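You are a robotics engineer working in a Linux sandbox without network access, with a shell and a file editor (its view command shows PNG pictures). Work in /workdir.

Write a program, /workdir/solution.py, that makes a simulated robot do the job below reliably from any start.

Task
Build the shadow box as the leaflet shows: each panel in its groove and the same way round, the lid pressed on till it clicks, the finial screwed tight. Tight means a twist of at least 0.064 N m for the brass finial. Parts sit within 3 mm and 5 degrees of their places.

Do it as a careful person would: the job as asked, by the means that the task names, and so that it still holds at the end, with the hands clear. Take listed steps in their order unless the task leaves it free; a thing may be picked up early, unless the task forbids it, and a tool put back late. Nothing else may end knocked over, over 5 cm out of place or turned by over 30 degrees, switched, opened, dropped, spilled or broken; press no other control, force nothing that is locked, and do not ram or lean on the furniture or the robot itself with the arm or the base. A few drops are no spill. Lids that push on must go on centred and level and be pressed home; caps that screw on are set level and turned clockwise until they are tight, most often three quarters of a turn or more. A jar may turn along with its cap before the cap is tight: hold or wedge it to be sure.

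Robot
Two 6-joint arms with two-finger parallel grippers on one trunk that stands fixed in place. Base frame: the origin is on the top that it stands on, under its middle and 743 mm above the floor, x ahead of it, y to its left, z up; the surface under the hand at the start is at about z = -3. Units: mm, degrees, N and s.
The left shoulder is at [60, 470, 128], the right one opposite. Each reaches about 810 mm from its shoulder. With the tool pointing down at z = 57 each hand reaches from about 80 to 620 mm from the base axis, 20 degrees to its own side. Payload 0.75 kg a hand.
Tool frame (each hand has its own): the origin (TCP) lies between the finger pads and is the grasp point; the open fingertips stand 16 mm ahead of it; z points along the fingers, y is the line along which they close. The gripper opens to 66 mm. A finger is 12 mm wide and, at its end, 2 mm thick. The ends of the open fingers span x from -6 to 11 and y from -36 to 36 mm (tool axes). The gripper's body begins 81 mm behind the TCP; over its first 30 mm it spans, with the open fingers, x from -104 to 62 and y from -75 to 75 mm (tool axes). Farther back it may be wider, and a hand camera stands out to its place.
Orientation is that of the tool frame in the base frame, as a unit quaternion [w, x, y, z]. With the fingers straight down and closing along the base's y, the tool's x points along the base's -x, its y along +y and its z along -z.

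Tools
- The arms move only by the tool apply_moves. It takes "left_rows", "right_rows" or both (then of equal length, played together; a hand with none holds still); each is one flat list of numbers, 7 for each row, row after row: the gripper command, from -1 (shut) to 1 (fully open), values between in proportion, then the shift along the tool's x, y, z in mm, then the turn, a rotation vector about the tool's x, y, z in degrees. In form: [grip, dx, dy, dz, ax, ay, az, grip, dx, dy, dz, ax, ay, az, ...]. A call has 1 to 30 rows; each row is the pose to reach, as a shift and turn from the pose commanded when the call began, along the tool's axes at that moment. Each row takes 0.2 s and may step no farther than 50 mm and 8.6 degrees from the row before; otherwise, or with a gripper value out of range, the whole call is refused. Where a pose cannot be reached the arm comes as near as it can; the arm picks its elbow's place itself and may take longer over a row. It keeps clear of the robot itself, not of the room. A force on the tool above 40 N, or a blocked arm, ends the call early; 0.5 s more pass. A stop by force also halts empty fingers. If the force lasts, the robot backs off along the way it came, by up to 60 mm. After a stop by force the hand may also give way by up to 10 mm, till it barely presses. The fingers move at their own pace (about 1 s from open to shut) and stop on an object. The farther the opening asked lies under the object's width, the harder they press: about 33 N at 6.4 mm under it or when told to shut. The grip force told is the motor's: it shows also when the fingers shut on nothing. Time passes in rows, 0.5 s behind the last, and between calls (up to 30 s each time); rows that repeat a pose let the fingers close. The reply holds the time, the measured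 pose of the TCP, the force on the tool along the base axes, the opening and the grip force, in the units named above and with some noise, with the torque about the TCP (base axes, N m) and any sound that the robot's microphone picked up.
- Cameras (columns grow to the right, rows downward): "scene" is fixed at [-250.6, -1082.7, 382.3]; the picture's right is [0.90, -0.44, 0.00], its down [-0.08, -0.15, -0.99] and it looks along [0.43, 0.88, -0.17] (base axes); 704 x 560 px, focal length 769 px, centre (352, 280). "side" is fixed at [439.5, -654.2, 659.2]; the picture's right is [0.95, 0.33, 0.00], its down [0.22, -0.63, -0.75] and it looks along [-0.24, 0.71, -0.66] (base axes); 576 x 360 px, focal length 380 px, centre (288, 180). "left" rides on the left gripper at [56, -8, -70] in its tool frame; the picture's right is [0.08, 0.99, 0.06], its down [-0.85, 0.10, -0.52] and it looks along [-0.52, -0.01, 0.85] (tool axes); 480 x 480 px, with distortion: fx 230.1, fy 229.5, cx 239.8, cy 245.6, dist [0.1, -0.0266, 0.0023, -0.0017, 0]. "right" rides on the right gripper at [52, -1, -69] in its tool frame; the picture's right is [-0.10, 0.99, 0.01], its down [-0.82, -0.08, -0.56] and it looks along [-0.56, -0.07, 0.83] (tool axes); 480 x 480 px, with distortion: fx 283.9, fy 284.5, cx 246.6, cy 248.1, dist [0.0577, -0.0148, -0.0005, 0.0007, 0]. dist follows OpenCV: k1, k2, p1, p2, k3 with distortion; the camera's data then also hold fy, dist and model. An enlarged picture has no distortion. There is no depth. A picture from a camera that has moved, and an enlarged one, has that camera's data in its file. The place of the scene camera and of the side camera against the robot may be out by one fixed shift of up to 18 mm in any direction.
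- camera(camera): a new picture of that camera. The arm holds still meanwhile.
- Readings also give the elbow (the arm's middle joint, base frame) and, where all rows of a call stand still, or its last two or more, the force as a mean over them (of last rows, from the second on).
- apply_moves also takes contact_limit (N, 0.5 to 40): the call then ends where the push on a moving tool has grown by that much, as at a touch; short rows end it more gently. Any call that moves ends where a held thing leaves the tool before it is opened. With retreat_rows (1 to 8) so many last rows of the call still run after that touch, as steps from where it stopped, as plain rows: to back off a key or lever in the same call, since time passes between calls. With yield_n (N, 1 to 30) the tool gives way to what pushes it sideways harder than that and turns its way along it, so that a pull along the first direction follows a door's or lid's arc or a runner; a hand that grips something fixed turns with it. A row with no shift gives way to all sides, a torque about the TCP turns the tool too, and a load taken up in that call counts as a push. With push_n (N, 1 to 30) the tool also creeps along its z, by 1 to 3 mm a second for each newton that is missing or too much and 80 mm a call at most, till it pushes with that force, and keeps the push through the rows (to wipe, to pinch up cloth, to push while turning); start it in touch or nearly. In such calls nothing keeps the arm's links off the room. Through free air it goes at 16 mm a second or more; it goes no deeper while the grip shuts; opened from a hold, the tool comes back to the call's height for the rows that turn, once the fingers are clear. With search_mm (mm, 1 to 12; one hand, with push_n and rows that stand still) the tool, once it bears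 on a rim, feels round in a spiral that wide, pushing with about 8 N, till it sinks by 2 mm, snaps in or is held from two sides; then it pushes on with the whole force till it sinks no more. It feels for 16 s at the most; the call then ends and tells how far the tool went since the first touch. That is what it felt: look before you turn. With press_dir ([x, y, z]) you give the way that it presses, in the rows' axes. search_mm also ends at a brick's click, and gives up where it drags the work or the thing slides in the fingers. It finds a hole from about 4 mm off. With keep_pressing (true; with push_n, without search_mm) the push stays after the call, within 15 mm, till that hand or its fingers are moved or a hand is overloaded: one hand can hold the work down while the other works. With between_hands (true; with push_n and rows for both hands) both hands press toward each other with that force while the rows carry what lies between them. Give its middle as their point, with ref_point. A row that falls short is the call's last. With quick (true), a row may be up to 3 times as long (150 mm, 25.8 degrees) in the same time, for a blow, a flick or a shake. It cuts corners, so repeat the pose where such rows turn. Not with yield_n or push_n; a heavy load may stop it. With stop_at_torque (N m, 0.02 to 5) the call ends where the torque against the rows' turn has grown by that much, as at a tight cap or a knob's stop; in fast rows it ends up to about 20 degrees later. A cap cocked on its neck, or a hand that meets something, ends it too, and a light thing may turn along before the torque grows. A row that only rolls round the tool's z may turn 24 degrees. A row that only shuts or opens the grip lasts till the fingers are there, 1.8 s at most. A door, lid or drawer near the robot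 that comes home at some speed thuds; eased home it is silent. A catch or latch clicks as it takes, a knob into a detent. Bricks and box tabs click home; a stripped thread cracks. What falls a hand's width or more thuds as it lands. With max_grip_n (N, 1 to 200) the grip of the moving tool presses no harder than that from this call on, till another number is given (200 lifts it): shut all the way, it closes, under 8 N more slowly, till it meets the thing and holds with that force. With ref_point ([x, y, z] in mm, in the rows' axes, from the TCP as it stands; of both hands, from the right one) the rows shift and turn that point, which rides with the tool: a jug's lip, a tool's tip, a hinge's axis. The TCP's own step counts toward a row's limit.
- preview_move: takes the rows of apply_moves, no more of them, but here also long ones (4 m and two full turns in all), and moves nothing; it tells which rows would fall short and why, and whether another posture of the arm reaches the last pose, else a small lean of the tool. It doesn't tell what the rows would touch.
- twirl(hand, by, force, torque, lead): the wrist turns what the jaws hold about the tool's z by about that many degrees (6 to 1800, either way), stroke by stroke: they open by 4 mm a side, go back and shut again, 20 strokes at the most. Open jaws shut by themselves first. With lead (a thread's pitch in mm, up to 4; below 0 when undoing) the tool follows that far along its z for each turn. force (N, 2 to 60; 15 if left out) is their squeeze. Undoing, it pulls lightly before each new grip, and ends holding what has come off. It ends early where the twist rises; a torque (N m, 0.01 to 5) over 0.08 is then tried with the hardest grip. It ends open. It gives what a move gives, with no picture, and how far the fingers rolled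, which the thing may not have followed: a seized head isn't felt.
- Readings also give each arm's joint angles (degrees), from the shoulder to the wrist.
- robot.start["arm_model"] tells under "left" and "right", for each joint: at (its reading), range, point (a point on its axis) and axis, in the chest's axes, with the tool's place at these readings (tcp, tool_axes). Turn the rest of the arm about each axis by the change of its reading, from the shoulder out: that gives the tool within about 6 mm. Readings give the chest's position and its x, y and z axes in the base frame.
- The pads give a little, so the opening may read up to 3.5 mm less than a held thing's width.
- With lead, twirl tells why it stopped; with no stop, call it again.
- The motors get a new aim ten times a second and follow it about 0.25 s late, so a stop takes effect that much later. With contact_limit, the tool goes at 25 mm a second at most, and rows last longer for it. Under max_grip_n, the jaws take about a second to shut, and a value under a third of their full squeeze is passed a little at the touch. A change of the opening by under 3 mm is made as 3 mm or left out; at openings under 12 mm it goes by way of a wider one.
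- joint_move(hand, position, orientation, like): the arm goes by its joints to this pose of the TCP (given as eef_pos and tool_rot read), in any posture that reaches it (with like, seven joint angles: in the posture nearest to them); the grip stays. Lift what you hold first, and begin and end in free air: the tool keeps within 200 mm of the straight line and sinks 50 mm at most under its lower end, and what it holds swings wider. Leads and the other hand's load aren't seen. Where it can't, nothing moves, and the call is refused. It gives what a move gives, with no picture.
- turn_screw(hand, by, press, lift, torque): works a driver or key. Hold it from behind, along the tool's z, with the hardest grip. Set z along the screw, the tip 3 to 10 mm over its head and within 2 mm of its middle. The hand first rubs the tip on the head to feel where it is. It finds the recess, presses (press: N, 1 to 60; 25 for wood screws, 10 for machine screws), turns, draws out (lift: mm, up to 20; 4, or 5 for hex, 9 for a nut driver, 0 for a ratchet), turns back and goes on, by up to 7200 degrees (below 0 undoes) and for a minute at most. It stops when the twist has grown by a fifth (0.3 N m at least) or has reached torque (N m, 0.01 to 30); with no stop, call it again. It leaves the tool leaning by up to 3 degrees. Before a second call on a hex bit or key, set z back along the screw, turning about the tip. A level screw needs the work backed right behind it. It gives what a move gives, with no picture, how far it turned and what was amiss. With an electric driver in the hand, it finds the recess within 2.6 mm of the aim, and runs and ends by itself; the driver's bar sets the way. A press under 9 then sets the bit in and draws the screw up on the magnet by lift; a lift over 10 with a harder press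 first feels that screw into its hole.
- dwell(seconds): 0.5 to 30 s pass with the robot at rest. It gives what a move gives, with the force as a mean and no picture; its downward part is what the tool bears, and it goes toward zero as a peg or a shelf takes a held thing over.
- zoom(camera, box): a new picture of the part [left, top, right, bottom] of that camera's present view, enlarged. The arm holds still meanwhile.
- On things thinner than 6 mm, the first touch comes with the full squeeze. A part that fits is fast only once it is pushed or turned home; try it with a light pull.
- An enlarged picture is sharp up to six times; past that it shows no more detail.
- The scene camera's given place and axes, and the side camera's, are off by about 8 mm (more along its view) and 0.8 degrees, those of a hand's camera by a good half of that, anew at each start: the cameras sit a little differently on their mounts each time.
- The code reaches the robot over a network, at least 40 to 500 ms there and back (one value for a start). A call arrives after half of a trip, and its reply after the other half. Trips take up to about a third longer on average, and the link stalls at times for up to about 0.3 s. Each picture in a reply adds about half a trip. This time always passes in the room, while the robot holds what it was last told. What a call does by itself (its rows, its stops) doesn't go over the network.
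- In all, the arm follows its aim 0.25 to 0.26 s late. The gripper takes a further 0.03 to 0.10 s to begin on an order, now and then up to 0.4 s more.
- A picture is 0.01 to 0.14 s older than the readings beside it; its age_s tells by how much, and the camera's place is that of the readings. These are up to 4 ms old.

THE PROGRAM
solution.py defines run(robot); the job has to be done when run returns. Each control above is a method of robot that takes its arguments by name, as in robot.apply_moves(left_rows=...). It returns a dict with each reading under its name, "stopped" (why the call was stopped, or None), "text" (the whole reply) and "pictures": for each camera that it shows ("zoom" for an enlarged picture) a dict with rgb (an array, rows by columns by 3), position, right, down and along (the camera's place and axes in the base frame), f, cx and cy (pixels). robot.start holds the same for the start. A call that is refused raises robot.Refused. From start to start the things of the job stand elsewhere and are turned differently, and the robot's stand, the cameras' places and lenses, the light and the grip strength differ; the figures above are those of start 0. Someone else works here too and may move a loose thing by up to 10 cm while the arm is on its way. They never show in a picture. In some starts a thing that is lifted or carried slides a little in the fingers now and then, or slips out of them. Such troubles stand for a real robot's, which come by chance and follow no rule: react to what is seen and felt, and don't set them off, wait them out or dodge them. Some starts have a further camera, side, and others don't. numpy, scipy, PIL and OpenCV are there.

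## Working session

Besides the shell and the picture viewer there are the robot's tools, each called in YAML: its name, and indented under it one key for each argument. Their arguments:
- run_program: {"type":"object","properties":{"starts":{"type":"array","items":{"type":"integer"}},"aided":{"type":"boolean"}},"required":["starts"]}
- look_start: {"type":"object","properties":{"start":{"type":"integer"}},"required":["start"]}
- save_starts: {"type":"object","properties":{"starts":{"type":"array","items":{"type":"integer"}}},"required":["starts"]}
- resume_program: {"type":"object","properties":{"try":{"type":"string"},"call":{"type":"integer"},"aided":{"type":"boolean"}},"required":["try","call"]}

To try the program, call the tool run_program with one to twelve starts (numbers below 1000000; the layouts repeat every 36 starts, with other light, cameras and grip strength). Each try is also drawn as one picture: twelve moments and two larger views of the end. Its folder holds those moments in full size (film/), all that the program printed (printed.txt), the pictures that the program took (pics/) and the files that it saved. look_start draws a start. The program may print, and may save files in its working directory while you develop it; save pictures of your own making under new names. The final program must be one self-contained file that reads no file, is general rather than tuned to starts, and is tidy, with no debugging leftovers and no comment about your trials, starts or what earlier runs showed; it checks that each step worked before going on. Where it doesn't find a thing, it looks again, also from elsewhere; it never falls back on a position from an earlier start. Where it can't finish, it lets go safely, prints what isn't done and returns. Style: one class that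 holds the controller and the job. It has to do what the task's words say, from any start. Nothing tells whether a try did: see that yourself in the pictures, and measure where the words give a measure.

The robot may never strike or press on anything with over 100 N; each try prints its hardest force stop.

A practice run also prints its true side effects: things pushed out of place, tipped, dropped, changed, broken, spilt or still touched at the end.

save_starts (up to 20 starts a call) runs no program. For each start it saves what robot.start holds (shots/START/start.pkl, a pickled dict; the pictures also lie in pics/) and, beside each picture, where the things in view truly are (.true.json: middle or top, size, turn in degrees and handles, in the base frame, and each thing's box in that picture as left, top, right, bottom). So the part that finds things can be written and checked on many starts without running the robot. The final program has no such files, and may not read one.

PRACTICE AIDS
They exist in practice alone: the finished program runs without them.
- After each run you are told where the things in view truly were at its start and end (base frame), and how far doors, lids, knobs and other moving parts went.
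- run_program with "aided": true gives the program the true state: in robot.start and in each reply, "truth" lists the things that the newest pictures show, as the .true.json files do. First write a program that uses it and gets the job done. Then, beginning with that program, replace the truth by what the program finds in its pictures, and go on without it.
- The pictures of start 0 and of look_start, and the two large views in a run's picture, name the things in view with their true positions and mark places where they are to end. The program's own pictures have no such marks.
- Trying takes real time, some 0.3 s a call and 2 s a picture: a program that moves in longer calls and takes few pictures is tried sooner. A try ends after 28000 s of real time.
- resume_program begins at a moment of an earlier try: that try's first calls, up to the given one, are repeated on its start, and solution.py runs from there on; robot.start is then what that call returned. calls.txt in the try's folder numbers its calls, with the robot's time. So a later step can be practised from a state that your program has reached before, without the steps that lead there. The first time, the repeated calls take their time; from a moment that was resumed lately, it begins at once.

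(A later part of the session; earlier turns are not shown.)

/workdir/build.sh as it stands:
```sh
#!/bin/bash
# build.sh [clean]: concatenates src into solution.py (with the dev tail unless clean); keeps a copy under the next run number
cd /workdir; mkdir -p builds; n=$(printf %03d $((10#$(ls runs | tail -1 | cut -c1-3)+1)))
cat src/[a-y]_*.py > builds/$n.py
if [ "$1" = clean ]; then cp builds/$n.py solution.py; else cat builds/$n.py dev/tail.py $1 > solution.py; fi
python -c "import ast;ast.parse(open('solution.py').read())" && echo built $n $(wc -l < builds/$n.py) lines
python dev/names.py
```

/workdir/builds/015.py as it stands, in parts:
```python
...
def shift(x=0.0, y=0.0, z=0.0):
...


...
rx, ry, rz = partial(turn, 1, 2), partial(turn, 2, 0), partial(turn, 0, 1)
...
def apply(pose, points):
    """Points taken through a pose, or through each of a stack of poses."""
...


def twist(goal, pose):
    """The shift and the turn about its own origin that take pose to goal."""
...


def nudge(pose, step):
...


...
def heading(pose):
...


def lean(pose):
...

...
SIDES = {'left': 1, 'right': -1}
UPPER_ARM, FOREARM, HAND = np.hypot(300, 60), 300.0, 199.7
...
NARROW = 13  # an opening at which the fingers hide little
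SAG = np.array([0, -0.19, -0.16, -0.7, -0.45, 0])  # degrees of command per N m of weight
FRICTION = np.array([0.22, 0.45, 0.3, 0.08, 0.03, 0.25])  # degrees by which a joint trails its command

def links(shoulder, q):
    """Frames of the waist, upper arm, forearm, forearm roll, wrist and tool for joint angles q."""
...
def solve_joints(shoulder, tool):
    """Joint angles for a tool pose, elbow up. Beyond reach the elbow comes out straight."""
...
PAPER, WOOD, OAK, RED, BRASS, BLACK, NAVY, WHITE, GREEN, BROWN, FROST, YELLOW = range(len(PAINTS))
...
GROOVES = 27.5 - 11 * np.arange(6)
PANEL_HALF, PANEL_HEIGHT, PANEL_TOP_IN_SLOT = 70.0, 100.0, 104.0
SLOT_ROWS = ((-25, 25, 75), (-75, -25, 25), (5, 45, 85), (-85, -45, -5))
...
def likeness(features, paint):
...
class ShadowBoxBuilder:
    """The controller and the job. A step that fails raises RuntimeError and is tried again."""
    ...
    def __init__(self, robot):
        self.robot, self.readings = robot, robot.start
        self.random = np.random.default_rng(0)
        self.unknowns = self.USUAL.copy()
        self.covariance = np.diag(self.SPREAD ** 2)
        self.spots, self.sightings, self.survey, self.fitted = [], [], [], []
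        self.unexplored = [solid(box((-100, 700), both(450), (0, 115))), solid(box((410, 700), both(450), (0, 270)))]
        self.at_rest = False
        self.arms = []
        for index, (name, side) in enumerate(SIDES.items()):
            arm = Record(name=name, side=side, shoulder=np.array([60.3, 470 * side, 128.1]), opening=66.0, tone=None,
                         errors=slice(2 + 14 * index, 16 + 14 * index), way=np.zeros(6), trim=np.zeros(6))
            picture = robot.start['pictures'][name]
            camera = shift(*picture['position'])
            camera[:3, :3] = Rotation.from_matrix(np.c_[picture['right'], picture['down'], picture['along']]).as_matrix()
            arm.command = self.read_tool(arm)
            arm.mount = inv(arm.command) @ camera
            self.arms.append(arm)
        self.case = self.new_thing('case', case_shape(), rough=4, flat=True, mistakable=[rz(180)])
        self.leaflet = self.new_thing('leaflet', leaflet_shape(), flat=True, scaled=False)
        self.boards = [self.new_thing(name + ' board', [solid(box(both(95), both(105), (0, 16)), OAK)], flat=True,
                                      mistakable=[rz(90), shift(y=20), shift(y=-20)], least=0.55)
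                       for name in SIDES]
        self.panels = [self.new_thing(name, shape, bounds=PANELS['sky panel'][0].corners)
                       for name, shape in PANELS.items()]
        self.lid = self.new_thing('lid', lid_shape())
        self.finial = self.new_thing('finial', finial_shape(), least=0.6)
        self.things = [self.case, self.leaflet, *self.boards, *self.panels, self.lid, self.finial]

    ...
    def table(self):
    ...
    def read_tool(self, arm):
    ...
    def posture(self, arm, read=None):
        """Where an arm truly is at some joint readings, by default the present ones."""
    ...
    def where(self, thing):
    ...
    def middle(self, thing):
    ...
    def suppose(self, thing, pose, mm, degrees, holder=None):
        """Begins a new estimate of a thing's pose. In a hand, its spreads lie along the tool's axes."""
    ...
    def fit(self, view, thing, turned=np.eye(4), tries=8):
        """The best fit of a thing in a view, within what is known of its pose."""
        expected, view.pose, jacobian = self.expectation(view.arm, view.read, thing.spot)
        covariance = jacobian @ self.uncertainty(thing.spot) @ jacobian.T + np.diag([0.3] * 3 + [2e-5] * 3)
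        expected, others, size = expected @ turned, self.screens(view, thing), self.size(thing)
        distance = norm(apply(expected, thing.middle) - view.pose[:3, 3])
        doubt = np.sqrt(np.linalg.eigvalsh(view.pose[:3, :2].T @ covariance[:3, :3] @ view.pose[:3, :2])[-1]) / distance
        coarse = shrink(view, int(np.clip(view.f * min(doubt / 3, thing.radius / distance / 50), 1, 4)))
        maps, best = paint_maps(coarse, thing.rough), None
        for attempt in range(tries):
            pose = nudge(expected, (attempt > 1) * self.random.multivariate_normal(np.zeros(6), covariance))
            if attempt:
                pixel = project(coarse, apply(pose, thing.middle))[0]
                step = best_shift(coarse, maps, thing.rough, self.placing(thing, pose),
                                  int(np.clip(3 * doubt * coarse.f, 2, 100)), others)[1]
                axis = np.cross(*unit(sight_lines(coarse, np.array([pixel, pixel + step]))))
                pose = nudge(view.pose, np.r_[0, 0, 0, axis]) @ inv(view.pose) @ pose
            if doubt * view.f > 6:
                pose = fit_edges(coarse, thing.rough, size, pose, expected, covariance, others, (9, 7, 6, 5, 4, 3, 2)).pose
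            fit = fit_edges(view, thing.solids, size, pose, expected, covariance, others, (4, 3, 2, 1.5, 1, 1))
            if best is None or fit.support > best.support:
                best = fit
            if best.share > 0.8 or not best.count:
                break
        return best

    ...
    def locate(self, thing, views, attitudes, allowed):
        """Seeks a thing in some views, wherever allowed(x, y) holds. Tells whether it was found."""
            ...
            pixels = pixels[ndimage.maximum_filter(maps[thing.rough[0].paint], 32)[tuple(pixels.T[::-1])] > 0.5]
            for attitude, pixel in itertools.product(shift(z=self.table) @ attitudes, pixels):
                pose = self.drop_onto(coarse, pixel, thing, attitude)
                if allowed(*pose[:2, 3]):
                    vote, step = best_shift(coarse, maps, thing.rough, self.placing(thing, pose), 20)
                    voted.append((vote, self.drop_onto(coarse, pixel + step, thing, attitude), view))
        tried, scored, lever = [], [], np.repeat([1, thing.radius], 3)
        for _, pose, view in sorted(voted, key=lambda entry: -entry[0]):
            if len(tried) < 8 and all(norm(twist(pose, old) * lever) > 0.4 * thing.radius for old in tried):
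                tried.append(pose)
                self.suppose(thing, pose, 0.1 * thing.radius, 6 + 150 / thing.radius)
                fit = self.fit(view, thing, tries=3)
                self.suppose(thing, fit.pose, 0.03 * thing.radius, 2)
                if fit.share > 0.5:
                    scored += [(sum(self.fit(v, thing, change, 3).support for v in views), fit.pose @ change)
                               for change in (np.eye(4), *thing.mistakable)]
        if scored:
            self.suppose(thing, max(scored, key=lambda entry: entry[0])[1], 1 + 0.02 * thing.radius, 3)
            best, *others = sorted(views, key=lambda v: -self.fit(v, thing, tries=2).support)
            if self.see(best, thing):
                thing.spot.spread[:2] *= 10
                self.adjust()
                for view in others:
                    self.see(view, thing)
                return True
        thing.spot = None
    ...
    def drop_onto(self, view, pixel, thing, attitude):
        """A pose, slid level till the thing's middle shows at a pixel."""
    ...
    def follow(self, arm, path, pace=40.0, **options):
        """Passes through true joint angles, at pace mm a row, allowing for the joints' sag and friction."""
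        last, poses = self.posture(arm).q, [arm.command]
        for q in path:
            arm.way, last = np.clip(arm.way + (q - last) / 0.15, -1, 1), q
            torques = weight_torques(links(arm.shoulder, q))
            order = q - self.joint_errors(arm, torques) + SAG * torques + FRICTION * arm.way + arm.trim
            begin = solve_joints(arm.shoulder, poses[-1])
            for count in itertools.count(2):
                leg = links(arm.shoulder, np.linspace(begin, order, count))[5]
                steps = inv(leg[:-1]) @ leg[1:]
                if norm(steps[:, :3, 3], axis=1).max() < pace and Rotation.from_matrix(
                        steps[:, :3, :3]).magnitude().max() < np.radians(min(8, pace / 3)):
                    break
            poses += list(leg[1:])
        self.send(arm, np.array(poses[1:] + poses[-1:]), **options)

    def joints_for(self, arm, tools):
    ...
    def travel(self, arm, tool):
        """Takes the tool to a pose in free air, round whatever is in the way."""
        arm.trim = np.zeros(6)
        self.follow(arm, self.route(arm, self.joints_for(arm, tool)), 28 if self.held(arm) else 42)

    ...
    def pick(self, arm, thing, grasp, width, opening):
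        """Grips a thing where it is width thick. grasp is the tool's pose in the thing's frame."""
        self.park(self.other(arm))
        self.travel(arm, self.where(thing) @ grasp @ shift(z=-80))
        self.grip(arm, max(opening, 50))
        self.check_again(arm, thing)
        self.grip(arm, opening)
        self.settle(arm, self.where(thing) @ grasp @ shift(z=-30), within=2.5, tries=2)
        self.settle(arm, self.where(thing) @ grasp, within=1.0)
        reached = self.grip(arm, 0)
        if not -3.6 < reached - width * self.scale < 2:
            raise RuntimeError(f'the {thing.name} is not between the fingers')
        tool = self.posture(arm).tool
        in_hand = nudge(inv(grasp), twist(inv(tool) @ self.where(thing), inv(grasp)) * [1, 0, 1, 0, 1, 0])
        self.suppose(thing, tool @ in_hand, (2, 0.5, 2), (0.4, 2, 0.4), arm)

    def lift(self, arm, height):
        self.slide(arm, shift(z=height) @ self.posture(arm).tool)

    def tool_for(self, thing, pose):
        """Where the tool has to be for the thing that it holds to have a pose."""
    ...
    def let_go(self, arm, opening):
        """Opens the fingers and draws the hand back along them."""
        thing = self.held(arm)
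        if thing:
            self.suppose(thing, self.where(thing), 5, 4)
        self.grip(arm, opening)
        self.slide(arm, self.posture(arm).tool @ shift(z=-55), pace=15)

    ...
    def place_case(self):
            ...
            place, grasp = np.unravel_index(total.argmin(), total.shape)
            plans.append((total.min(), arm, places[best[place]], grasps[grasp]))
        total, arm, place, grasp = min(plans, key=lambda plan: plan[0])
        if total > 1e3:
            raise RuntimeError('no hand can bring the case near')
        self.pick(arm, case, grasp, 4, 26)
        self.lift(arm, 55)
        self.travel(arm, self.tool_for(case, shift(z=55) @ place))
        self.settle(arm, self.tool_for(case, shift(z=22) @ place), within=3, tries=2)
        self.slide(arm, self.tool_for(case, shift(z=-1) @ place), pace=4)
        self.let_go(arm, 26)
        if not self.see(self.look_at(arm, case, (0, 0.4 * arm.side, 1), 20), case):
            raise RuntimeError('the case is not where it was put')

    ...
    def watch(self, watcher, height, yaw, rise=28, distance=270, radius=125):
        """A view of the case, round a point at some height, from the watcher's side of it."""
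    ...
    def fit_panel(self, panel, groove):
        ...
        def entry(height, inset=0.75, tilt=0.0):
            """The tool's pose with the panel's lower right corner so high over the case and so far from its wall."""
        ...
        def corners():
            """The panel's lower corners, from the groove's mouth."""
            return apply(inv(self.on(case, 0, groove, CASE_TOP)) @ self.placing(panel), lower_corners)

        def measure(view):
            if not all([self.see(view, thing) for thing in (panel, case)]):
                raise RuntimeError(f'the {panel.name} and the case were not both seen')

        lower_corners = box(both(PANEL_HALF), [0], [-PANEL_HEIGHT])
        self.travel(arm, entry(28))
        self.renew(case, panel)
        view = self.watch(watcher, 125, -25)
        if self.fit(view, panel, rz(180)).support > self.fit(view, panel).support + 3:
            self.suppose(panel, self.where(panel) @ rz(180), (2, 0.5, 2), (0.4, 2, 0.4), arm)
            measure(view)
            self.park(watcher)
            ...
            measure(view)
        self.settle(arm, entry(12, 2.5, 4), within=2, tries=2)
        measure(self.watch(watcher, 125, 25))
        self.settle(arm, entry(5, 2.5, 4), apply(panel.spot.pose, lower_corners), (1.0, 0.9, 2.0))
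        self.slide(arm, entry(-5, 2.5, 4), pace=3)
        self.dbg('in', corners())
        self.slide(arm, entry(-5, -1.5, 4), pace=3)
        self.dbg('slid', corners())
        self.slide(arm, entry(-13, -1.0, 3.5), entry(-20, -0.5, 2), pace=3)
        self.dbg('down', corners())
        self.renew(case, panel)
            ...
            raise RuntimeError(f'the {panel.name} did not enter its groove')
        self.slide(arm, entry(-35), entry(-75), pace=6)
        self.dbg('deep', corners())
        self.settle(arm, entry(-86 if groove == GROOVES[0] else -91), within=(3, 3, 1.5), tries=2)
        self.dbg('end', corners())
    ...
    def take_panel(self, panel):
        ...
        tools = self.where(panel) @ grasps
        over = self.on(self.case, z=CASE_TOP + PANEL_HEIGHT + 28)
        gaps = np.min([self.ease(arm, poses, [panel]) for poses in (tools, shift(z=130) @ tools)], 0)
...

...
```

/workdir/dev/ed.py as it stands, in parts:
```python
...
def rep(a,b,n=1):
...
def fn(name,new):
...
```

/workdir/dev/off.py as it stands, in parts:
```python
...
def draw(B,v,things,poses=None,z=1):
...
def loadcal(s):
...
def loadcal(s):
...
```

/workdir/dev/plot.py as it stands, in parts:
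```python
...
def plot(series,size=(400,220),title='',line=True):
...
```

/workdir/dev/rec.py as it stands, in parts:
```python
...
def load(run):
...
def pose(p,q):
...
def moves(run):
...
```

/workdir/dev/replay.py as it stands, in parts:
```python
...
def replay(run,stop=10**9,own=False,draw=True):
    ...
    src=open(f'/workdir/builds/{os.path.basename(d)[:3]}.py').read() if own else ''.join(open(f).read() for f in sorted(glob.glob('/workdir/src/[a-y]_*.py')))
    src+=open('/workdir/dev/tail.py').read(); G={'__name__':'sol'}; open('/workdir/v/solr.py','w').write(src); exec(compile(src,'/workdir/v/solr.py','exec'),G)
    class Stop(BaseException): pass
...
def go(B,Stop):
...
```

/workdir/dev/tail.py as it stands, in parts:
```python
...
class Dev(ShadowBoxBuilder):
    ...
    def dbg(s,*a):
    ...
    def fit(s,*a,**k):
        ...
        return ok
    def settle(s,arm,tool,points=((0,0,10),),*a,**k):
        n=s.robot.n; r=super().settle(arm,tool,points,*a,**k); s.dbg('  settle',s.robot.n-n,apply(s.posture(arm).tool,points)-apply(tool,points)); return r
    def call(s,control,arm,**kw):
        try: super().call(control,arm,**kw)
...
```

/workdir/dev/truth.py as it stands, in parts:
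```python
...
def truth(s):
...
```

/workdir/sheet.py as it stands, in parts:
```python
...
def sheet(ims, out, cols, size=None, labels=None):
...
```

run_program:
  starts: [24,111]
  aided: true

```text
start 24: the program ran to its end; ended at 370 s after 320 calls; force stops 0; side effects: none; picture: runs/015_start24/film.png
truly, at the start (base frame, mm): grooved case middle [276.0, -17.0, 52.0], turned -87.0 degrees; sky panel middle [326.0, -300.0, 49.0], turned 80.0 degrees; hills panel middle [399.0, 212.0, 49.0], turned -102.0 degrees; village panel middle [289.0, -294.0, 49.0], turned 81.0 degrees; forest panel middle [445.0, 203.0, 49.0], turned 78.0 degrees; stag panel middle [352.0, 222.0, 49.0], turned -102.0 degrees; clear pane middle [251.0, -287.0, 49.0], turned -100.0 degrees; gabled lid middle [152.0, -272.0, 38.0], turned -131.0 degrees; brass finial middle [242.0, 340.0, 7.0], turned -10.0 degrees; slotted board middle [375.0, 217.0, 5.0], turned -102.0 degrees; shadow box leaflet middle [525.0, -96.0, 130.0], turned -104.0 degrees; panel board middle [246.0, -287.0, 5.0], turned -100.0 degrees
truly, at the end (base frame, mm): grooved case middle [276.0, -17.0, 52.0], turned -87.0 degrees; sky panel middle [326.0, -300.0, 49.0], turned 80.0 degrees; hills panel middle [399.0, 212.0, 49.0], turned -102.0 degrees; village panel middle [289.0, -294.0, 49.0], turned 81.0 degrees; forest panel middle [445.0, 203.0, 49.0], turned 78.0 degrees; stag panel middle [352.0, 222.0, 49.0], turned -102.0 degrees; clear pane middle [251.0, -287.0, 49.0], turned -100.0 degrees; gabled lid middle [152.0, -272.0, 38.0], turned -131.0 degrees; brass finial middle [242.0, 340.0, 7.0], turned -10.0 degrees; panel board middle [246.0, -287.0, 5.0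], turned -100.0 degrees; shadow box leaflet middle [525.0, -96.0, 130.0], turned -104.0 degrees; slotted board middle [375.0, 217.0, 5.0], turned -102.0 degrees
8

start 111: the program ran to its end; ended at 280 s after 320 calls; force stops 0; side effects: none; picture: runs/015_start111/film.png
truly, at the start (base frame, mm): grooved case middle [299.0, 51.0, 57.0], turned -28.0 degrees; sky panel middle [393.0, -177.0, 53.0], turned 97.0 degrees; hills panel middle [309.0, -188.0, 53.0], turned 97.0 degrees; village panel middle [332.0, 306.0, 53.0], turned 98.0 degrees; forest panel middle [351.0, -182.0, 53.0], turned 97.0 degrees; stag panel middle [227.0, 291.0, 53.0], turned 98.0 degrees; clear pane middle [279.0, 298.0, 53.0], turned 98.0 degrees; gabled lid middle [239.0, -291.0, 37.0], turned -58.0 degrees; brass finial middle [93.0, 286.0, 7.0], turned -171.0 degrees; shadow box leaflet middle [521.0, 50.0, 129.0], turned -86.0 degrees; panel board middle [304.0, -188.0, 5.0], turned -83.0 degrees; slotted board middle [253.0, 294.0, 5.0], turned -82.0 degrees
truly, at the end (base frame, mm): grooved case middle [299.0, 51.0, 57.0], turned -28.0 degrees; sky panel middle [393.0, -177.0, 53.0], turned 97.0 degrees; hills panel middle [309.0, -188.0, 53.0], turned 97.0 degrees; village panel middle [332.0, 306.0, 53.0], turned 98.0 degrees; forest panel middle [351.0, -182.0, 53.0], turned 97.0 degrees; stag panel middle [227.0, 291.0, 53.0], turned 98.0 degrees; clear pane middle [279.0, 298.0, 53.0], turned 98.0 degrees; gabled lid middle [239.0, -291.0, 37.0], turned -58.0 degrees; brass finial middle [93.0, 286.0, 7.0], turned -171.0 degrees; panel board middle [304.0, -188.0, 5.0], turned -83.0 degrees; slotted board middle [253.0, 294.0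, 5.0], turned -82.0 degrees; shadow box leaflet middle [521.0, 50.0, 129.0], turned -86.0 degrees
8
```

```bash
cd /workdir && python - <<'E'
import sys; sys.path.insert(0,'/workdir/dev')
from rec import *
from plot import plot
from sheet import sheet
ims=[]
D=[]
for r in '015_start24','015_start111':
    M=[m for m in moves(r) if m.n>=8]
    D.append((np.array([m.path[-1] for m in M]),np.array([np.delete(m.o['right_joint angles'],2) for m in M])))
for j in range(6):
    ims.append(plot([D[0][0][:,j],D[0][1][:,j],D[1][1][:,j]],(1250,170),f'j{j}'))
sheet(ims,'v/a.png',1)
E
```

```text
(no output)
```

View /workdir/v/a.png

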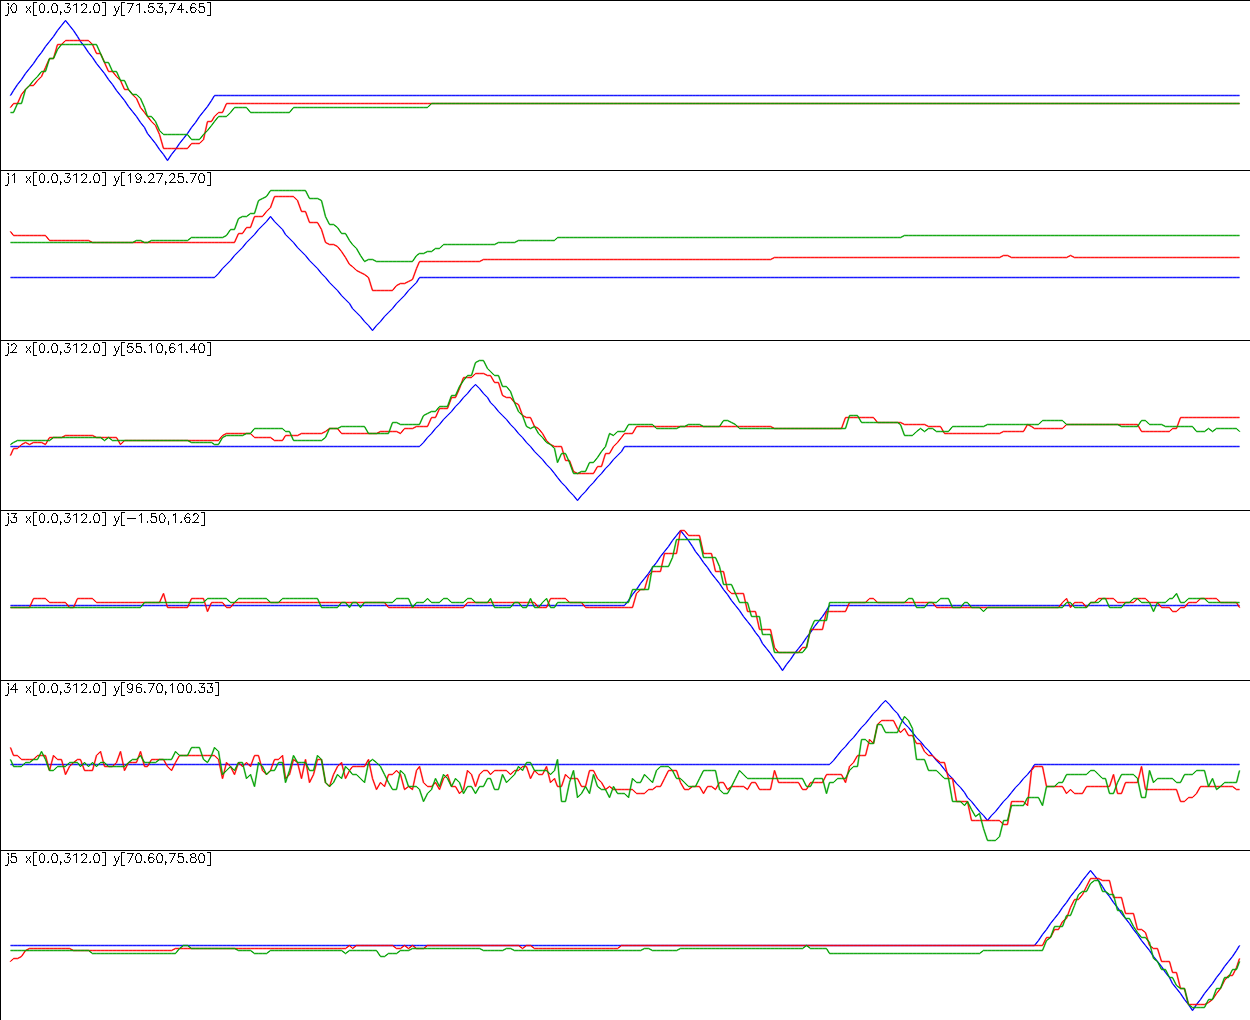

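```bash
cd /workdir && cat dev/off.py dev/t3.py | cut -c1-220; python - <<'E'
import sys; sys.path.insert(0,'/workdir/dev')
from rec import *
for r in '013_start24','014_start24','013_start111','014_start111':
  for a in SIDES:
    M=[m for m in moves(r) if m.a==a and len(m.path)>3 and np.allclose(m.path[-1],m.path[-2])]
    out=[]
    for j in range(6):
        X=np.array([(m.tau[j],np.sign(m.path[-2,j]-m.path[-4,j]),(m.path[-1]-np.delete(m.o[a+'_joint angles'],2))[j]) for m in M if abs(m.path[-2,j]-m.path[-4,j])>.7])
        out+=['%.2f %.2f (%.2f)'%(*(s:=np.linalg.lstsq(X[:,:2],X[:,2],rcond=1e-2)[0]),np.std(X[:,:2]@s-X[:,2]))]
    print(r[4:],a[0],' | '.join(out))
E
```

```text
import sys,glob,pickle,time; sys.path[:0]=['/workdir/dev','/workdir']
src=''.join(open(f).read() for f in sorted(glob.glob('/workdir/src/[a-y]_*.py'))); open('/workdir/v/sol.py','w').write(src)
exec(compile(src,'/workdir/v/sol.py','exec'))
from truth import truth; from sheet import sheet
np.set_printoptions(suppress=True,precision=2,linewidth=200)
def tscale(s):
    t=truth(s); return np.sum([t[n]['size'] for n in('grooved case','gabled lid','slotted board')])/(176+92+114.55+165.2+80.2+53+190+210+16)
def tpose(t): return shift(*t['centre'][:2],t['foot_top_z'][0])@rz(t['yaw'])
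def load7(s):
    L=pickle.load(open(f'/workdir/runs/007_start{s}/log.pkl','rb')); B=ShadowBoxBuilder(Record(start=L[0]['r'])); V=[]
    for e in L:
        if 'zoom' in e['r'].get('pictures',{}):
            B.readings=e['last']; p=e['r']['pictures']['zoom']; v=B.make_view(B.arms[e['h']=='right'],p); v.tag=e['tag']; v.rgb=p['rgb']; V.append(v)
    for a in B.arms: a.tone=commonest_colour(np.vstack([v.features[:180:4,::4].reshape(-1,3) for v in V if v.tag=='survey' and v.arm is a]))
    for v in V: B.balance(v)
    return B,V
def draw(B,v,things,poses=None,z=1):
    v.pose=B.posture(v.arm,v.read).camera
    im=cv2.resize(v.rgb[:,:,::-1],None,fx=z,fy=z,interpolation=cv2.INTER_CUBIC).copy()
    for i,t in enumerate(things):
        P=B.placing(t,poses[i] if poses else B.expectation(v.arm,v.read,t.spot)[0])
        c=visible_edges(v,t.solids,P,B.screens(v,t),5); u=project(v,apply(P,c.points))[0]
        for p,bd in zip((u+.5)*z-.5,c.border): cv2.circle(im,tuple((p*8).astype(int).tolist()),7,(255,0,255) if bd else (255,0,0),-1,cv2.LINE_AA,3)
    return im
def loadcal(s):
    B,V=load7(s); B.unknowns,B.covariance,B.spots,B.sightings,B.arms,B.case.spot=pickle.load(open(f'/workdir/v/cal{s}.pkl','rb'))
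    for v in V: v.arm=B.arms[v.arm.name=='right']
    return B,V,[v for v in V if v.tag=='survey'],truth(s)
def loadcal(s):
    B,V=load7(s); D=pickle.load(open(f'/workdir/v/cal{s}.pkl','rb'))
    for k in 'unknowns covariance spots sightings arms'.split(): setattr(B,k,D[k])
    for a,b in zip(B.things,D['things']): a.spot=b.spot
    for v in V: v.arm=B.arms[v.arm.name=='right']
    return B,V,[v for v in V if v.tag=='survey'],truth(s)
def observe(B,v,th,pose=None):
    e,v.pose,J=B.expectation(v.arm,v.read,th.spot)
    return Record(v=Record(**v.__dict__),pose=e if pose is None else pose,exp=e,cov=J@B.uncertainty(th.spot)@J.T+np.diag([.05]*3+[2e-6]*3),others=B.screens(v,th),size=B.size(th))
def fit_dims(fn,par,free,obs,sigs,pr=.05):
    for sig in sigs:
        H=np.eye(len(free))*pr; g=np.zeros(len(free)); keep=[]; hits=[]
        S=fn(Record(**par)); dS=[fn(Record(**{**par,f:par[f]+.01})) for f in free]
        E=np.vstack([p.edges for p in S]); idx=[[np.abs(p.edges[:,:,None]-p.corners).sum(-1).argmin(-1)] for p in S]
        dE=[(np.vstack([p.corners[i[0]] for p,i in zip(D,idx)])-E)*100 for D in dS]
        for o in obs:
            v=o.v; P=o.pose*[o.size,o.size,o.size,1]; c=visible_edges(v,S,P,o.others,3)
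            if len(c.points)<12: continue
            run=E[:,1]-E[:,0]; tt=np.clip(((c.points[:,None]-E[:,0])*run).sum(-1)/(run**2).sum(-1),0,1); k=norm(E[:,0]+tt[...,None]*run-c.points[:,None],axis=-1).argmin(1); tt=tt[np.arange(len(k)),k][:,None]
            u,n,z=lay_out(v,P,c.points,c.tangents); off,m=match_edges(v,c,u,n,sig)
            gain=np.c_[n*v.f,(n*(v.centre-u)).sum(1)]/z[:,None]@v.pose[:3,:3].T
            Jp=np.c_[gain,np.cross(c.points@P[:3,:3].T,gain)]; Jd=np.array([(gain*((d[k,0]*(1-tt)+d[k,1]*tt)@P[:3,:3].T)).sum(1) for d in dE]).T
            w=m/(1+(off/(sig*1.2))**2)**2*.5; A=inv(Jp.T@(Jp*w[:,None])+inv(o.cov)); b=Jp.T@(w*off)+inv(o.cov)@twist(o.exp,o.pose); C=Jd.T@(Jp*w[:,None])
            H+=Jd.T@(Jd*w[:,None])-C@A@C.T; g+=Jd.T@(w*off)-C@A@b; keep.append((o,A,b,C)); hits.append((np.minimum(m/.25,1)*(abs(off)<1.2)).mean())
        d=np.linalg.solve(H,g)
        for f,x in zip(free,d): par[f]+=x
        for o,A,b,C in keep: o.pose=nudge(o.pose,A@(b-C.T@d))
    print(', '.join(f'{k}={x:.2f}' for k,x in par.items()),'share',np.percentile(hits,[0,10,50,100])); return par
from off import *
ims=[];lab=[];obs=[];m=[]
def fin(p):
    rings=[prism(ring(r),2,[z]) for r,z in((p.r,-p.h),(p.r,p.h),(p.r1,p.z1),(p.r2,p.z2))]
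    return [solid(np.vstack(pair),BRASS) for pair in zip(rings,rings[1:])]
from plot import plot; P=[]
for s in (108,109,110,111,113,114,116,119):
    B,V,S,t=loadcal(s); t0=time.time(); W=[v for v in V if v.tag=='brass finial_z']; q=t['brass finial']; F=[]
    for a in range(0,360,20):
        B.suppose(B.finial,shift(*q['centre'])@rz(a)@ry(90),5,8); F.append(B.fit(W[0],B.finial,tries=2))
    f=max(F,key=lambda f:f.support); B.suppose(B.finial,f.pose,5,8); lab.append(f'{f.share:.2f}')
    ims.append(draw(B,W[0],[B.finial])); m.append(np.dstack([(likeness(W[0].features,BRASS)*255).astype(np.uint8)]*3))
    B.see(W[0],B.finial,.1); B.see(W[1],B.finial,.1); obs+=[observe(B,v,B.finial) for v in W]
    v=W[0]; u=np.random.randint(0,480,(4000,2)); k=cast(v,u*1.,[(B.finial.solids,B.placing(B.finial))])[1]>=0; P.append(v.features[u[k,1],u[k,0]])
fit_dims(fin,dict(r=10,h=9,r1=5,z1=15,r2=1,z2=25),'r h r1 z1 r2 z2'.split(),obs,(5,4,3,2,1.5,1,1,1))
sheet(ims[:4]+m[:2]+[plot([p[:,:2] for p in P],(360,360),line=False),plot([p[:,1:] for p in P],(360,360),line=False)],'v/a.jpg',4,(360,360),lab)
start24 l 0.00 25.73 (20.74) | -0.16 0.38 (0.25) | -0.07 0.30 (0.41) | -287.97 -0.09 (35.75) | -0.72 0.07 (0.24) | 3900.68 85.64 (127.50)
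start24 r 0.00 0.20 (0.23) | -0.13 0.27 (0.30) | -0.10 0.43 (0.23) | -0.28 0.27 (0.28) | -0.78 0.04 (0.18) | -6.89 0.20 (0.33)
start24 l 0.00 46.40 (36.40) | -0.17 0.47 (0.25) | -0.10 0.32 (0.29) | -235.92 0.08 (24.82) | -0.17 0.16 (0.21) | 550.12 107.17 (154.42)
start24 r 0.00 0.22 (0.23) | -0.16 0.31 (0.36) | -0.05 0.28 (0.62) | 0.02 0.50 (0.76) | -0.09 0.02 (0.37) | 7.63 0.47 (0.70)
start111 l 0.00 21.50 (28.41) | -0.17 0.32 (0.33) | -0.07 0.39 (0.27) | -240.76 -3.75 (28.29) | -0.45 0.23 (0.21) | -1467.87 46.25 (138.63)
start111 r 0.00 0.34 (0.26) | -0.15 0.34 (0.35) | -0.07 0.22 (0.31) | -0.48 0.18 (0.28) | -0.77 0.07 (0.30) | -15.34 0.27 (0.32)
start111 l 0.00 33.43 (27.99) | -0.16 0.40 (0.36) | -0.10 0.52 (0.32) | -187.04 -4.41 (8.31) | -0.64 0.20 (0.19) | -1217.89 52.46 (138.21)
start111 r 0.00 0.36 (0.30) | -0.15 0.44 (0.37) | -0.06 0.30 (0.35) | -1.52 0.08 (0.15) | -0.48 0.13 (0.34) | 4.42 0.20 (0.35)
```

```bash
cd /workdir && export OMP_NUM_THREADS=1
python - <<'E'
import sys; sys.path.insert(0,'dev')
from ed import *
rep("[0, -0.19, -0.16, -0.7, -0.45, 0]","[0, -0.17, -0.13, -0.6, -0.6, 0]")
rep("[0.22, 0.45, 0.3, 0.08, 0.03, 0.25]","[0.3, 0.45, 0.35, 0.08, 0.05, 0.2]")
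rep("way=np.zeros(6), trim=np.zeros(6))","way=np.zeros(6), trim=np.eye(4))")
rep("            self.arms.append(arm)\n","            arm.aim = solve_joints(arm.shoulder, arm.command)\n            self.arms.append(arm)\n")
rep("            arm.command = self.read_tool(arm)\n            raise","            arm.command, arm.aim, arm.trim = self.read_tool(arm), self.posture(arm).q, np.eye(4)\n            raise")
rep("last, poses = self.posture(arm).q, [arm.command]","poses = [arm.command]")
rep("arm.way, last = np.clip(arm.way + (q - last) / 0.15, -1, 1), q","arm.way, arm.aim = np.clip(arm.way + (q - arm.aim) / 0.2, -1, 1), q")
rep(" + FRICTION * arm.way + arm.trim"," + FRICTION * arm.way")
rep("        arm.trim = np.zeros(6)\n","        arm.trim = np.eye(4)\n")
fn('slide','''
    def aimed(self, arm):
        """The pose that the tool was last sent to."""
        return links(arm.shoulder, arm.aim)[5] @ inv(arm.trim)

    def slide(self, arm, *tools, pace=10.0, **options):
        """Takes the tool through poses in straight lines."""
        path = [self.aimed(arm)]
        for tool in tools:
            begin, step = path[-1], twist(tool, path[-1])
            path += [nudge(begin, share * step) for share in np.linspace(0, 1, int(norm(step[:3]) / 12) + 2)[1:]]
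        self.follow(arm, self.joints_for(arm, np.array(path[1:]) @ arm.trim), pace, **options)

    @staticmethod
    def trim(arm, step, ahead):
        """Corrects the coming moves by step (shift along and turn about the tool's axes) at a point ahead of the TCP.

        The sideways part is left to the wrist, since the larger joints stick in small moves.
        """
        x, y = np.degrees(step[:2] / (HAND + ahead))
        arm.trim = arm.trim @ shift(z=step[2] - HAND) @ ry(x) @ rx(-y) @ rz(step[3]) @ shift(z=HAND)
''')
fn('settle','''
    def approach(self, arm, tools, ahead=0.0):
        """Halts at each of some poses to correct the aim. Gives the last miss of a point ahead of the TCP."""
        for count, tool in enumerate(tools):
            self.slide(arm, tool)
            error = shift(z=-ahead) @ inv(self.posture(arm).tool) @ tool @ shift(z=ahead)
            miss = np.r_[error[:3, 3], heading(error)]
            self.trim(arm, np.clip(miss * (0.55 if count else 0.85), -5, 5), ahead)
        return miss
''')
rep("""        self.settle(arm, self.where(thing) @ grasp @ shift(z=-30), within=2.5, tries=2)
        self.settle(arm, self.where(thing) @ grasp, within=1.0)
""","""        self.approach(arm, self.where(thing) @ grasp @ shift(z=[-30, -18, -8, 0]), 10)
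""")
rep("shift(z=height) @ self.posture(arm).tool","shift(z=height) @ self.aimed(arm)")
rep("self.slide(arm, self.posture(arm).tool @ shift(z=-55), pace=15)","self.slide(arm, self.aimed(arm) @ shift(z=-55), pace=15)")
rep("self.settle(arm, self.tool_for(case, shift(z=22) @ place), within=3, tries=2)","self.approach(arm, self.tool_for(case, shift(z=[35, 22]) @ place))")
rep("""        self.settle(arm, entry(12, 2.5, 4), within=2, tries=2)
        measure(self.watch(watcher, 125, 25))
        self.settle(arm, entry(5, 2.5, 4), apply(panel.spot.pose, lower_corners), (1.0, 0.9, 2.0))
        self.slide(arm, entry(-5, 2.5, 4), pace=3)
        self.dbg('in', corners())
        self.slide(arm, entry(-5, -1.5, 4), pace=3)
        self.dbg('slid', corners())
        self.slide(arm, entry(-13, -1.0, 3.5), entry(-20, -0.5, 2), pace=3)
""","""        self.approach(arm, [entry(16, 2.2, 5)], 105)
        measure(self.watch(watcher, 125, 25))
        self.approach(arm, [entry(height, 2.2, 5) for height in (12, 8, 4)], 105)
        self.slide(arm, entry(-4, 2.2, 5), pace=3)
        self.dbg('in', corners())
        self.trim(arm, np.r_[3.8 * self.where(case)[:3, 0] @ entry(0)[:3, :3], 0], 105)
        self.slide(arm, entry(-7, 2.2, 5), pace=2)
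        self.dbg('slid', corners())
        self.slide(arm, entry(-18, 2.2, 5), pace=3)
""")
rep("self.settle(arm, entry(-86 if groove == GROOVES[0] else -91), within=(3, 3, 1.5), tries=2)","self.slide(arm, entry(-85 if groove == GROOVES[0] else -89), pace=5)")
rep("self.slide(arm, entry(-35), entry(-75), pace=6)","self.trim(arm, np.r_[-3.8 * self.where(case)[:3, 0] @ entry(0)[:3, :3], 0], 105)\n        self.approach(arm, [entry(-24, 0.75, 2), entry(-35), entry(-55), entry(-75)], 60)")
rep("entry(28)","entry(24)",2)
rep("CASE_TOP + PANEL_HEIGHT + 28","CASE_TOP + PANEL_HEIGHT + 24")
rep("70.0, 100.0, 104.0","70.0, 100.0, 103.2")
rep("""            if best is None or fit.support > best.support:""","""            fit.support -= twist(fit.pose, expected) @ np.linalg.solve(covariance, twist(fit.pose, expected))
            if best is None or fit.support > best.support:""")
rep("self.suppose(thing, fit.pose, 0.03 * thing.radius, 2)","self.suppose(thing, fit.pose, 3, 2)")
rep("1 + 0.02 * thing.radius, 3)","3, 3)")
rep("0.1 * thing.radius, 6 + 150 / thing.radius)","0.1 * thing.radius, (5, 5, 6 + 150 / thing.radius))")
s=open('dev/tail.py').read()
a=s.index("    def settle"); b=s.index("    def call")
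s=s[:a]+"""    def trim(s,arm,step,ahead):
        super().trim(arm,step,ahead); s.trims.append(step)
    trims=[]
    def approach(s,*a,**k):
        s.trims=[]; r=super().approach(*a,**k); s.dbg('  approach',*[t/(.55 if i else .85) for i,t in enumerate(s.trims)]); return r
"""+s[b:]
open('dev/tail.py','w').write(s)
E
for r in 014_start24 014_start111; do (python dev/replay.py $r 105; sed -n '/find_panels/,$p' v/r/log.txt | grep -v "panel 0\|pane " | cut -c1-110); done
```

```text
[85 t206] > find_panels cpu 25 scale 0.9482
[91 t227] > find left board cpu 25 scale 0.9482
[91 t227]   see 91 l left board 0.99 222 [-0.2  0.1 -0.1 -0.  -0.   0. ] misfit 4.03
[91 t227]   see 88 l left board 0.80 272 [ 0.1  0.  -0.   0.   0.  -0. ] misfit 1.81
[98 t244] > find right board cpu 28 scale 0.9477
[98 t244]   see 95 r right board 1.00 132 [-0.  0.  0. -0. -0.  0.] misfit 0.19
[98 t244]   see 98 r right board 0.76 195 [ 0.6 -0.3  0.2 -0.  -0.   0. ] misfit 1.01
[98 t244]   see 98 r sky panel 1.00 35 [-0.   0.  -0.1 -0.   0.   0. ] misfit 0.31
[98 t244] > find finial cpu 38 scale 0.9480
[104 t263]   see 104 l finial 0.67 118 [-1.1 -0.3 -2.6  1.1  0.  -0.5] misfit 1.39
[104 t263]   MISS 101 l finial 0.18 116 [0. 0. 0. 0. 0. 0.]
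[104 t263] > place_case cpu 42 scale 0.9481
[88 t168] > find_panels cpu 31 scale 1.0551
[94 t191] > find left board cpu 31 scale 1.0551
[94 t191]   see 91 l left board 0.92 311 [ 0.1 -0.3 -0.3 -0.   0.  -0. ] misfit 8.36
[94 t191]   see 94 l left board 0.93 170 [ 0.1  0.8 -0.4 -0.  -0.  -0. ] misfit 2.76
[102 t208] > find right board cpu 34 scale 1.0558
[102 t208]   see 98 r right board 0.81 193 [ 0.6  0.  -0.1  0.  -0.   0. ] misfit 1.79
[102 t208]   see 102 r right board 0.74 151 [ 0.1 -0.4 -0.1 -0.  -0.  -0. ] misfit 0.78
[102 t208] > find finial cpu 44 scale 1.0572
```

```bash
cd /workdir && export OMP_NUM_THREADS=1 && cat > dev/t4.py <<'E'
from replay import *
import numpy as np
from sheet import sheet
B,G,Stop=replay('014_start24',105,draw=False); loc=B.locate; keep={}
def L(th,views,att,al):
    if th.name=='finial': keep.update(v=views,att=att); raise Stop
    return loc(th,views,att,al)
B.locate=L; go(B,Stop)
pickle.dump(({k:v for k,v in B.__dict__.items() if k not in('robot','log','survey','lastfit','locate')},keep['v'],B.robot.start),open('/workdir/v/fin.pkl','wb'))
E
cd dev && python t4.py && cd .. && cat > dev/t5.py <<'E'
from off import *
D,V,st=pickle.load(open('v/fin.pkl','rb')); B=ShadowBoxBuilder(Record(start=st)); B.__dict__.update(D); th=B.finial
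print(B.table,B.truth['brass finial'])
ims=[]
for v in V:
  for z in 8,12:
    v.pose=B.posture(v.arm,v.read).camera
    m=likeness(v.features,BRASS)>.3; px=np.argwhere(m).mean(0)[::-1]; F=[]
    for yaw in range(0,360,30):
        B.suppose(th,B.drop_onto(v,px,th,shift(z=B.table+z)@rz(yaw)@ry(90)),2,(5,5,13)); F.append(B.fit(v,th,tries=3))
    f=max(F,key=lambda f:f.support); print(f.pose[:3,3],f.pose[:3,2],f.share,f.support); ims.append(draw(B,v,[th],[f.pose])[110:370,110:370])
sheet(ims,'v/a.jpg',4,(320,320))
E
python dev/t5.py
```

```text
-0.4552580674214467 {'name': 'brass finial', 'centre': [242.0, 340.0, 7.0], 'size': [19.0, 19.0, 28.0], 'yaw': -10.0, 'tilt': 90, 'foot_top_z': [-5.0, 18.0]}
[244.17 345.97   5.36] [-0.17 -0.98  0.02] 0.998366991576099 69.48096485174797
[243.53 346.23   7.79] [-0.17 -0.98 -0.02] 0.8141047332721832 49.34811235674728
[242.77 346.01   5.57] [-0.14 -0.99  0.04] 0.9752025565075231 69.5259569170191
[245.08 346.36  10.69] [-0.19 -0.98 -0.05] 0.8139935479569663 54.037529014034554
```

View /workdir/v/a.jpg

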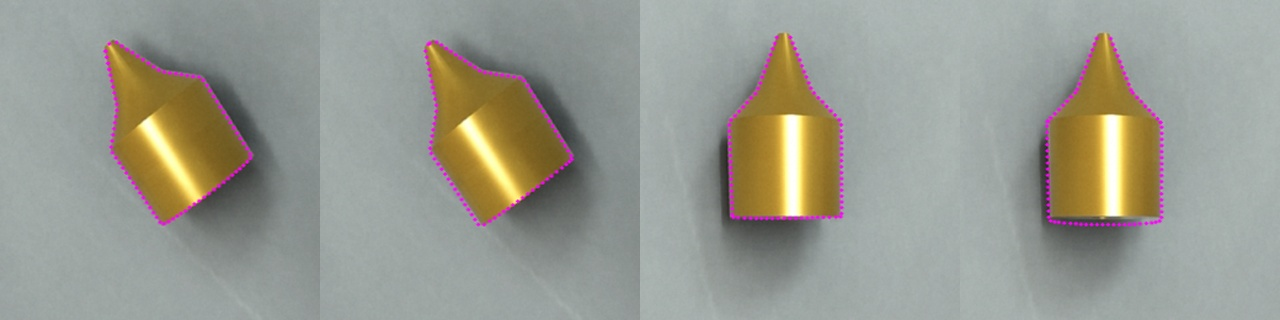

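```bash
cd /workdir && export OMP_NUM_THREADS=1 && python - <<'E'
import sys; sys.path.insert(0,'dev')
from ed import *
rep("0.1 * thing.radius, (5, 5,","4 + 0.07 * thing.radius, (5, 5,")
E
cat > dev/t5.py <<'E'
from off import *
lying = np.concatenate([rz(np.arange(0, 360, 30)) @ ry(tilt) for tilt in (90, 60)] + [[np.eye(4)]]); att=np.concatenate([shift(z=z) @ lying for z in (10, 26)])
def cases():
    D,V,st=pickle.load(open('v/fin.pkl','rb')); B=ShadowBoxBuilder(Record(start=st)); B.__dict__.update(D); yield B,V,B.truth['brass finial']
    for s in range(108,120):
        B,V,S,t=loadcal(s); yield B,[v for v in V if v.tag=='brass finial_z'],t['brass finial']
for B,V,q in cases():
    th=B.finial; t0=time.time(); ok=B.locate(th,V,att,lambda x,y:True)
    print(len(V),ok,q['tilt'],*((lean(B.where(th)).round(),B.middle(th)-q['centre'],np.array([B.fit(v,th,tries=1).share for v in V]),B.where(th)[2,3].round(1),B.table.round(1)) if ok else ()),int(time.time()-t0))
E
python dev/t5.py
```

```text
2 True 90 68.0 [-0.38 -0.72 -1.81] [0.13 0.72] 2.7 -0.4 3
2 True 90 88.0 [ 1.1  -0.04 -2.1 ] [0.75 0.99] 3.7 -3.0 1
2 True 90 88.0 [ 0.55  0.91 -4.23] [0.81 1.  ] 3.6 -1.9 1
2 True 90 90.0 [ 1.53  0.17 -1.33] [0.86 0.85] 16.7 -2.9 1
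2 True 90 90.0 [3.7  3.18 0.31] [0.77 0.86] 7.3 -0.2 1
2 True 63 63.0 [-2.74  0.15  2.06] [0.75 0.75] 11.1 1.8 1
2 True 90 90.0 [ 2.54  2.21 -1.78] [0.69 0.8 ] 3.2 -3.9 1
2 True 90 90.0 [-0.1   0.48 -0.32] [0.97 0.91] 4.7 -1.8 1
2 True 90 56.0 [3.73 0.91 0.17] [0.2  0.71] 5.0 1.1 2
2 False 90 1
2 True 90 88.0 [ 1.22 -2.35  1.08] [0.83 0.96] 3.9 -3.2 1
2 True 0 0.0 [-1.97 -1.83 -3.06] [0.96 0.96] 18.3 -3.1 1
2 True 90 90.0 [ 3.5   3.67 -4.82] [0.81 0.85] 5.2 -3.2 1
```

```bash
cd /workdir && export OMP_NUM_THREADS=1 && python - <<'E'
import sys; sys.path.insert(0,'dev')
from ed import *
rep("if len(tried) < 8 and","if len(tried) < 6 + 500 / thing.radius and")
rep("for z in (10, 26)]","for z in (8, 23)]")
E
sed -i 's/(10, 26)/(8, 23)/' dev/t5.py; python dev/t5.py
```

```text
2 True 90 89.0 [ 0.4  -0.52 -0.28] [0.81 0.82] 6.6 -0.4 4
2 True 90 88.0 [ 1.11 -0.02 -2.24] [0.74 0.99] 3.6 -3.0 3
2 True 90 88.0 [ 0.63  1.06 -5.04] [0.8 1. ] 2.7 -2.0 2
2 True 90 90.0 [ 1.52  0.19 -1.4 ] [0.86 0.85] 16.6 -2.9 3
2 True 90 90.0 [3.7  3.18 0.31] [0.76 0.84] 7.3 -0.2 3
2 True 63 63.0 [-2.74  0.15  2.02] [0.75 0.76] 11.0 1.8 3
2 True 90 90.0 [ 2.49  2.22 -1.96] [0.68 0.8 ] 3.0 -3.9 3
2 True 90 90.0 [-0.1   0.48 -0.33] [0.97 0.91] 4.7 -1.8 2
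2 True 90 90.0 [ 3.36  0.89 -1.85] [0.82 0.74] 7.2 1.1 3
2 True 90 88.0 [ 9.12  2.69 -5.08] [0.94 0.98] -0.3 -5.3 3
2 True 90 88.0 [ 1.18 -2.35  1.25] [0.97 0.97] 4.0 -3.1 3
2 True 0 0.0 [-1.98 -1.82 -3.08] [0.96 0.96] 18.2 -3.1 3
2 True 90 90.0 [ 3.52  3.66 -4.76] [0.81 0.86] 5.3 -3.1 3
```

```bash
cd /workdir && ./build.sh
```

```text
built 016 1241 lines
```

run_program:
  starts: [24,111]
  aided: true

```text
start 24: the program ran to its end; ended at 383 s after 162 calls; force stops 0; side effects: shadow sky is still touched; picture: runs/016_start24/film.png
truly, at the start (base frame, mm): grooved case middle [276.0, -17.0, 52.0], turned -87.0 degrees; sky panel middle [326.0, -300.0, 49.0], turned 80.0 degrees; hills panel middle [399.0, 212.0, 49.0], turned -102.0 degrees; village panel middle [289.0, -294.0, 49.0], turned 81.0 degrees; forest panel middle [445.0, 203.0, 49.0], turned 78.0 degrees; stag panel middle [352.0, 222.0, 49.0], turned -102.0 degrees; clear pane middle [251.0, -287.0, 49.0], turned -100.0 degrees; gabled lid middle [152.0, -272.0, 38.0], turned -131.0 degrees; brass finial middle [242.0, 340.0, 7.0], turned -10.0 degrees; slotted board middle [375.0, 217.0, 5.0], turned -102.0 degrees; shadow box leaflet middle [525.0, -96.0, 130.0], turned -104.0 degrees; panel board middle [246.0, -287.0, 5.0], turned -100.0 degrees
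truly, at the end (base frame, mm): grooved case middle [194.0, -1.0, 52.0], turned 179.0 degrees; sky panel middle [190.0, -28.0, 173.0], turned 0.0 degrees; hills panel middle [399.0, 212.0, 49.0], turned -102.0 degrees; village panel middle [287.0, -294.0, 49.0], turned 80.0 degrees; forest panel middle [445.0, 203.0, 49.0], turned 78.0 degrees; stag panel middle [352.0, 222.0, 49.0], turned -102.0 degrees; clear pane middle [250.0, -288.0, 49.0], turned -100.0 degrees; gabled lid middle [150.0, -272.0, 38.0], turned -132.0 degrees; brass finial middle [242.0, 340.0, 7.0], turned -10.0 degrees; slotted board middle [375.0, 217.0, 5.0], turned -102.0 degrees; panel board middle [245.0, -287.0, 5.0], turned -100.0 degrees; shadow box leaflet middle [525.0, -96.0, 130.0], turned -104.0 degrees
ERR the sky panel did not enter its groove

start 111: the program ran to its end; ended at 326 s after 153 calls; force stops 0; side effects: shadow sky is still touched; picture: runs/016_start111/film.png
truly, at the start (base frame, mm): grooved case middle [299.0, 51.0, 57.0], turned -28.0 degrees; sky panel middle [393.0, -177.0, 53.0], turned 97.0 degrees; hills panel middle [309.0, -188.0, 53.0], turned 97.0 degrees; village panel middle [332.0, 306.0, 53.0], turned 98.0 degrees; forest panel middle [351.0, -182.0, 53.0], turned 97.0 degrees; stag panel middle [227.0, 291.0, 53.0], turned 98.0 degrees; clear pane middle [279.0, 298.0, 53.0], turned 98.0 degrees; gabled lid middle [239.0, -291.0, 37.0], turned -58.0 degrees; brass finial middle [93.0, 286.0, 7.0], turned -171.0 degrees; shadow box leaflet middle [521.0, 50.0, 129.0], turned -86.0 degrees; panel board middle [304.0, -188.0, 5.0], turned -83.0 degrees; slotted board middle [253.0, 294.0, 5.0], turned -82.0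 degrees
truly, at the end (base frame, mm): grooved case middle [193.0, -3.0, 57.0], turned -1.0 degrees; sky panel middle [392.0, -177.0, 177.0], turned 98.0 degrees; hills panel middle [309.0, -188.0, 53.0], turned 97.0 degrees; village panel middle [332.0, 306.0, 53.0], turned 98.0 degrees; forest panel middle [351.0, -182.0, 53.0], turned 97.0 degrees; stag panel middle [227.0, 291.0, 53.0], turned 98.0 degrees; clear pane middle [279.0, 298.0, 53.0], turned 98.0 degrees; gabled lid middle [239.0, -292.0, 37.0], turned -58.0 degrees; brass finial middle [93.0, 286.0, 7.0], turned -171.0 degrees; panel board middle [303.0, -188.0, 5.0], turned -83.0 degrees; shadow box leaflet middle [521.0, 50.0, 129.0], turned -86.0 degrees; slotted board middle [253.0, 294.0, 5.0], turned -82.0 degrees
ERR out of reach for the right arm
```

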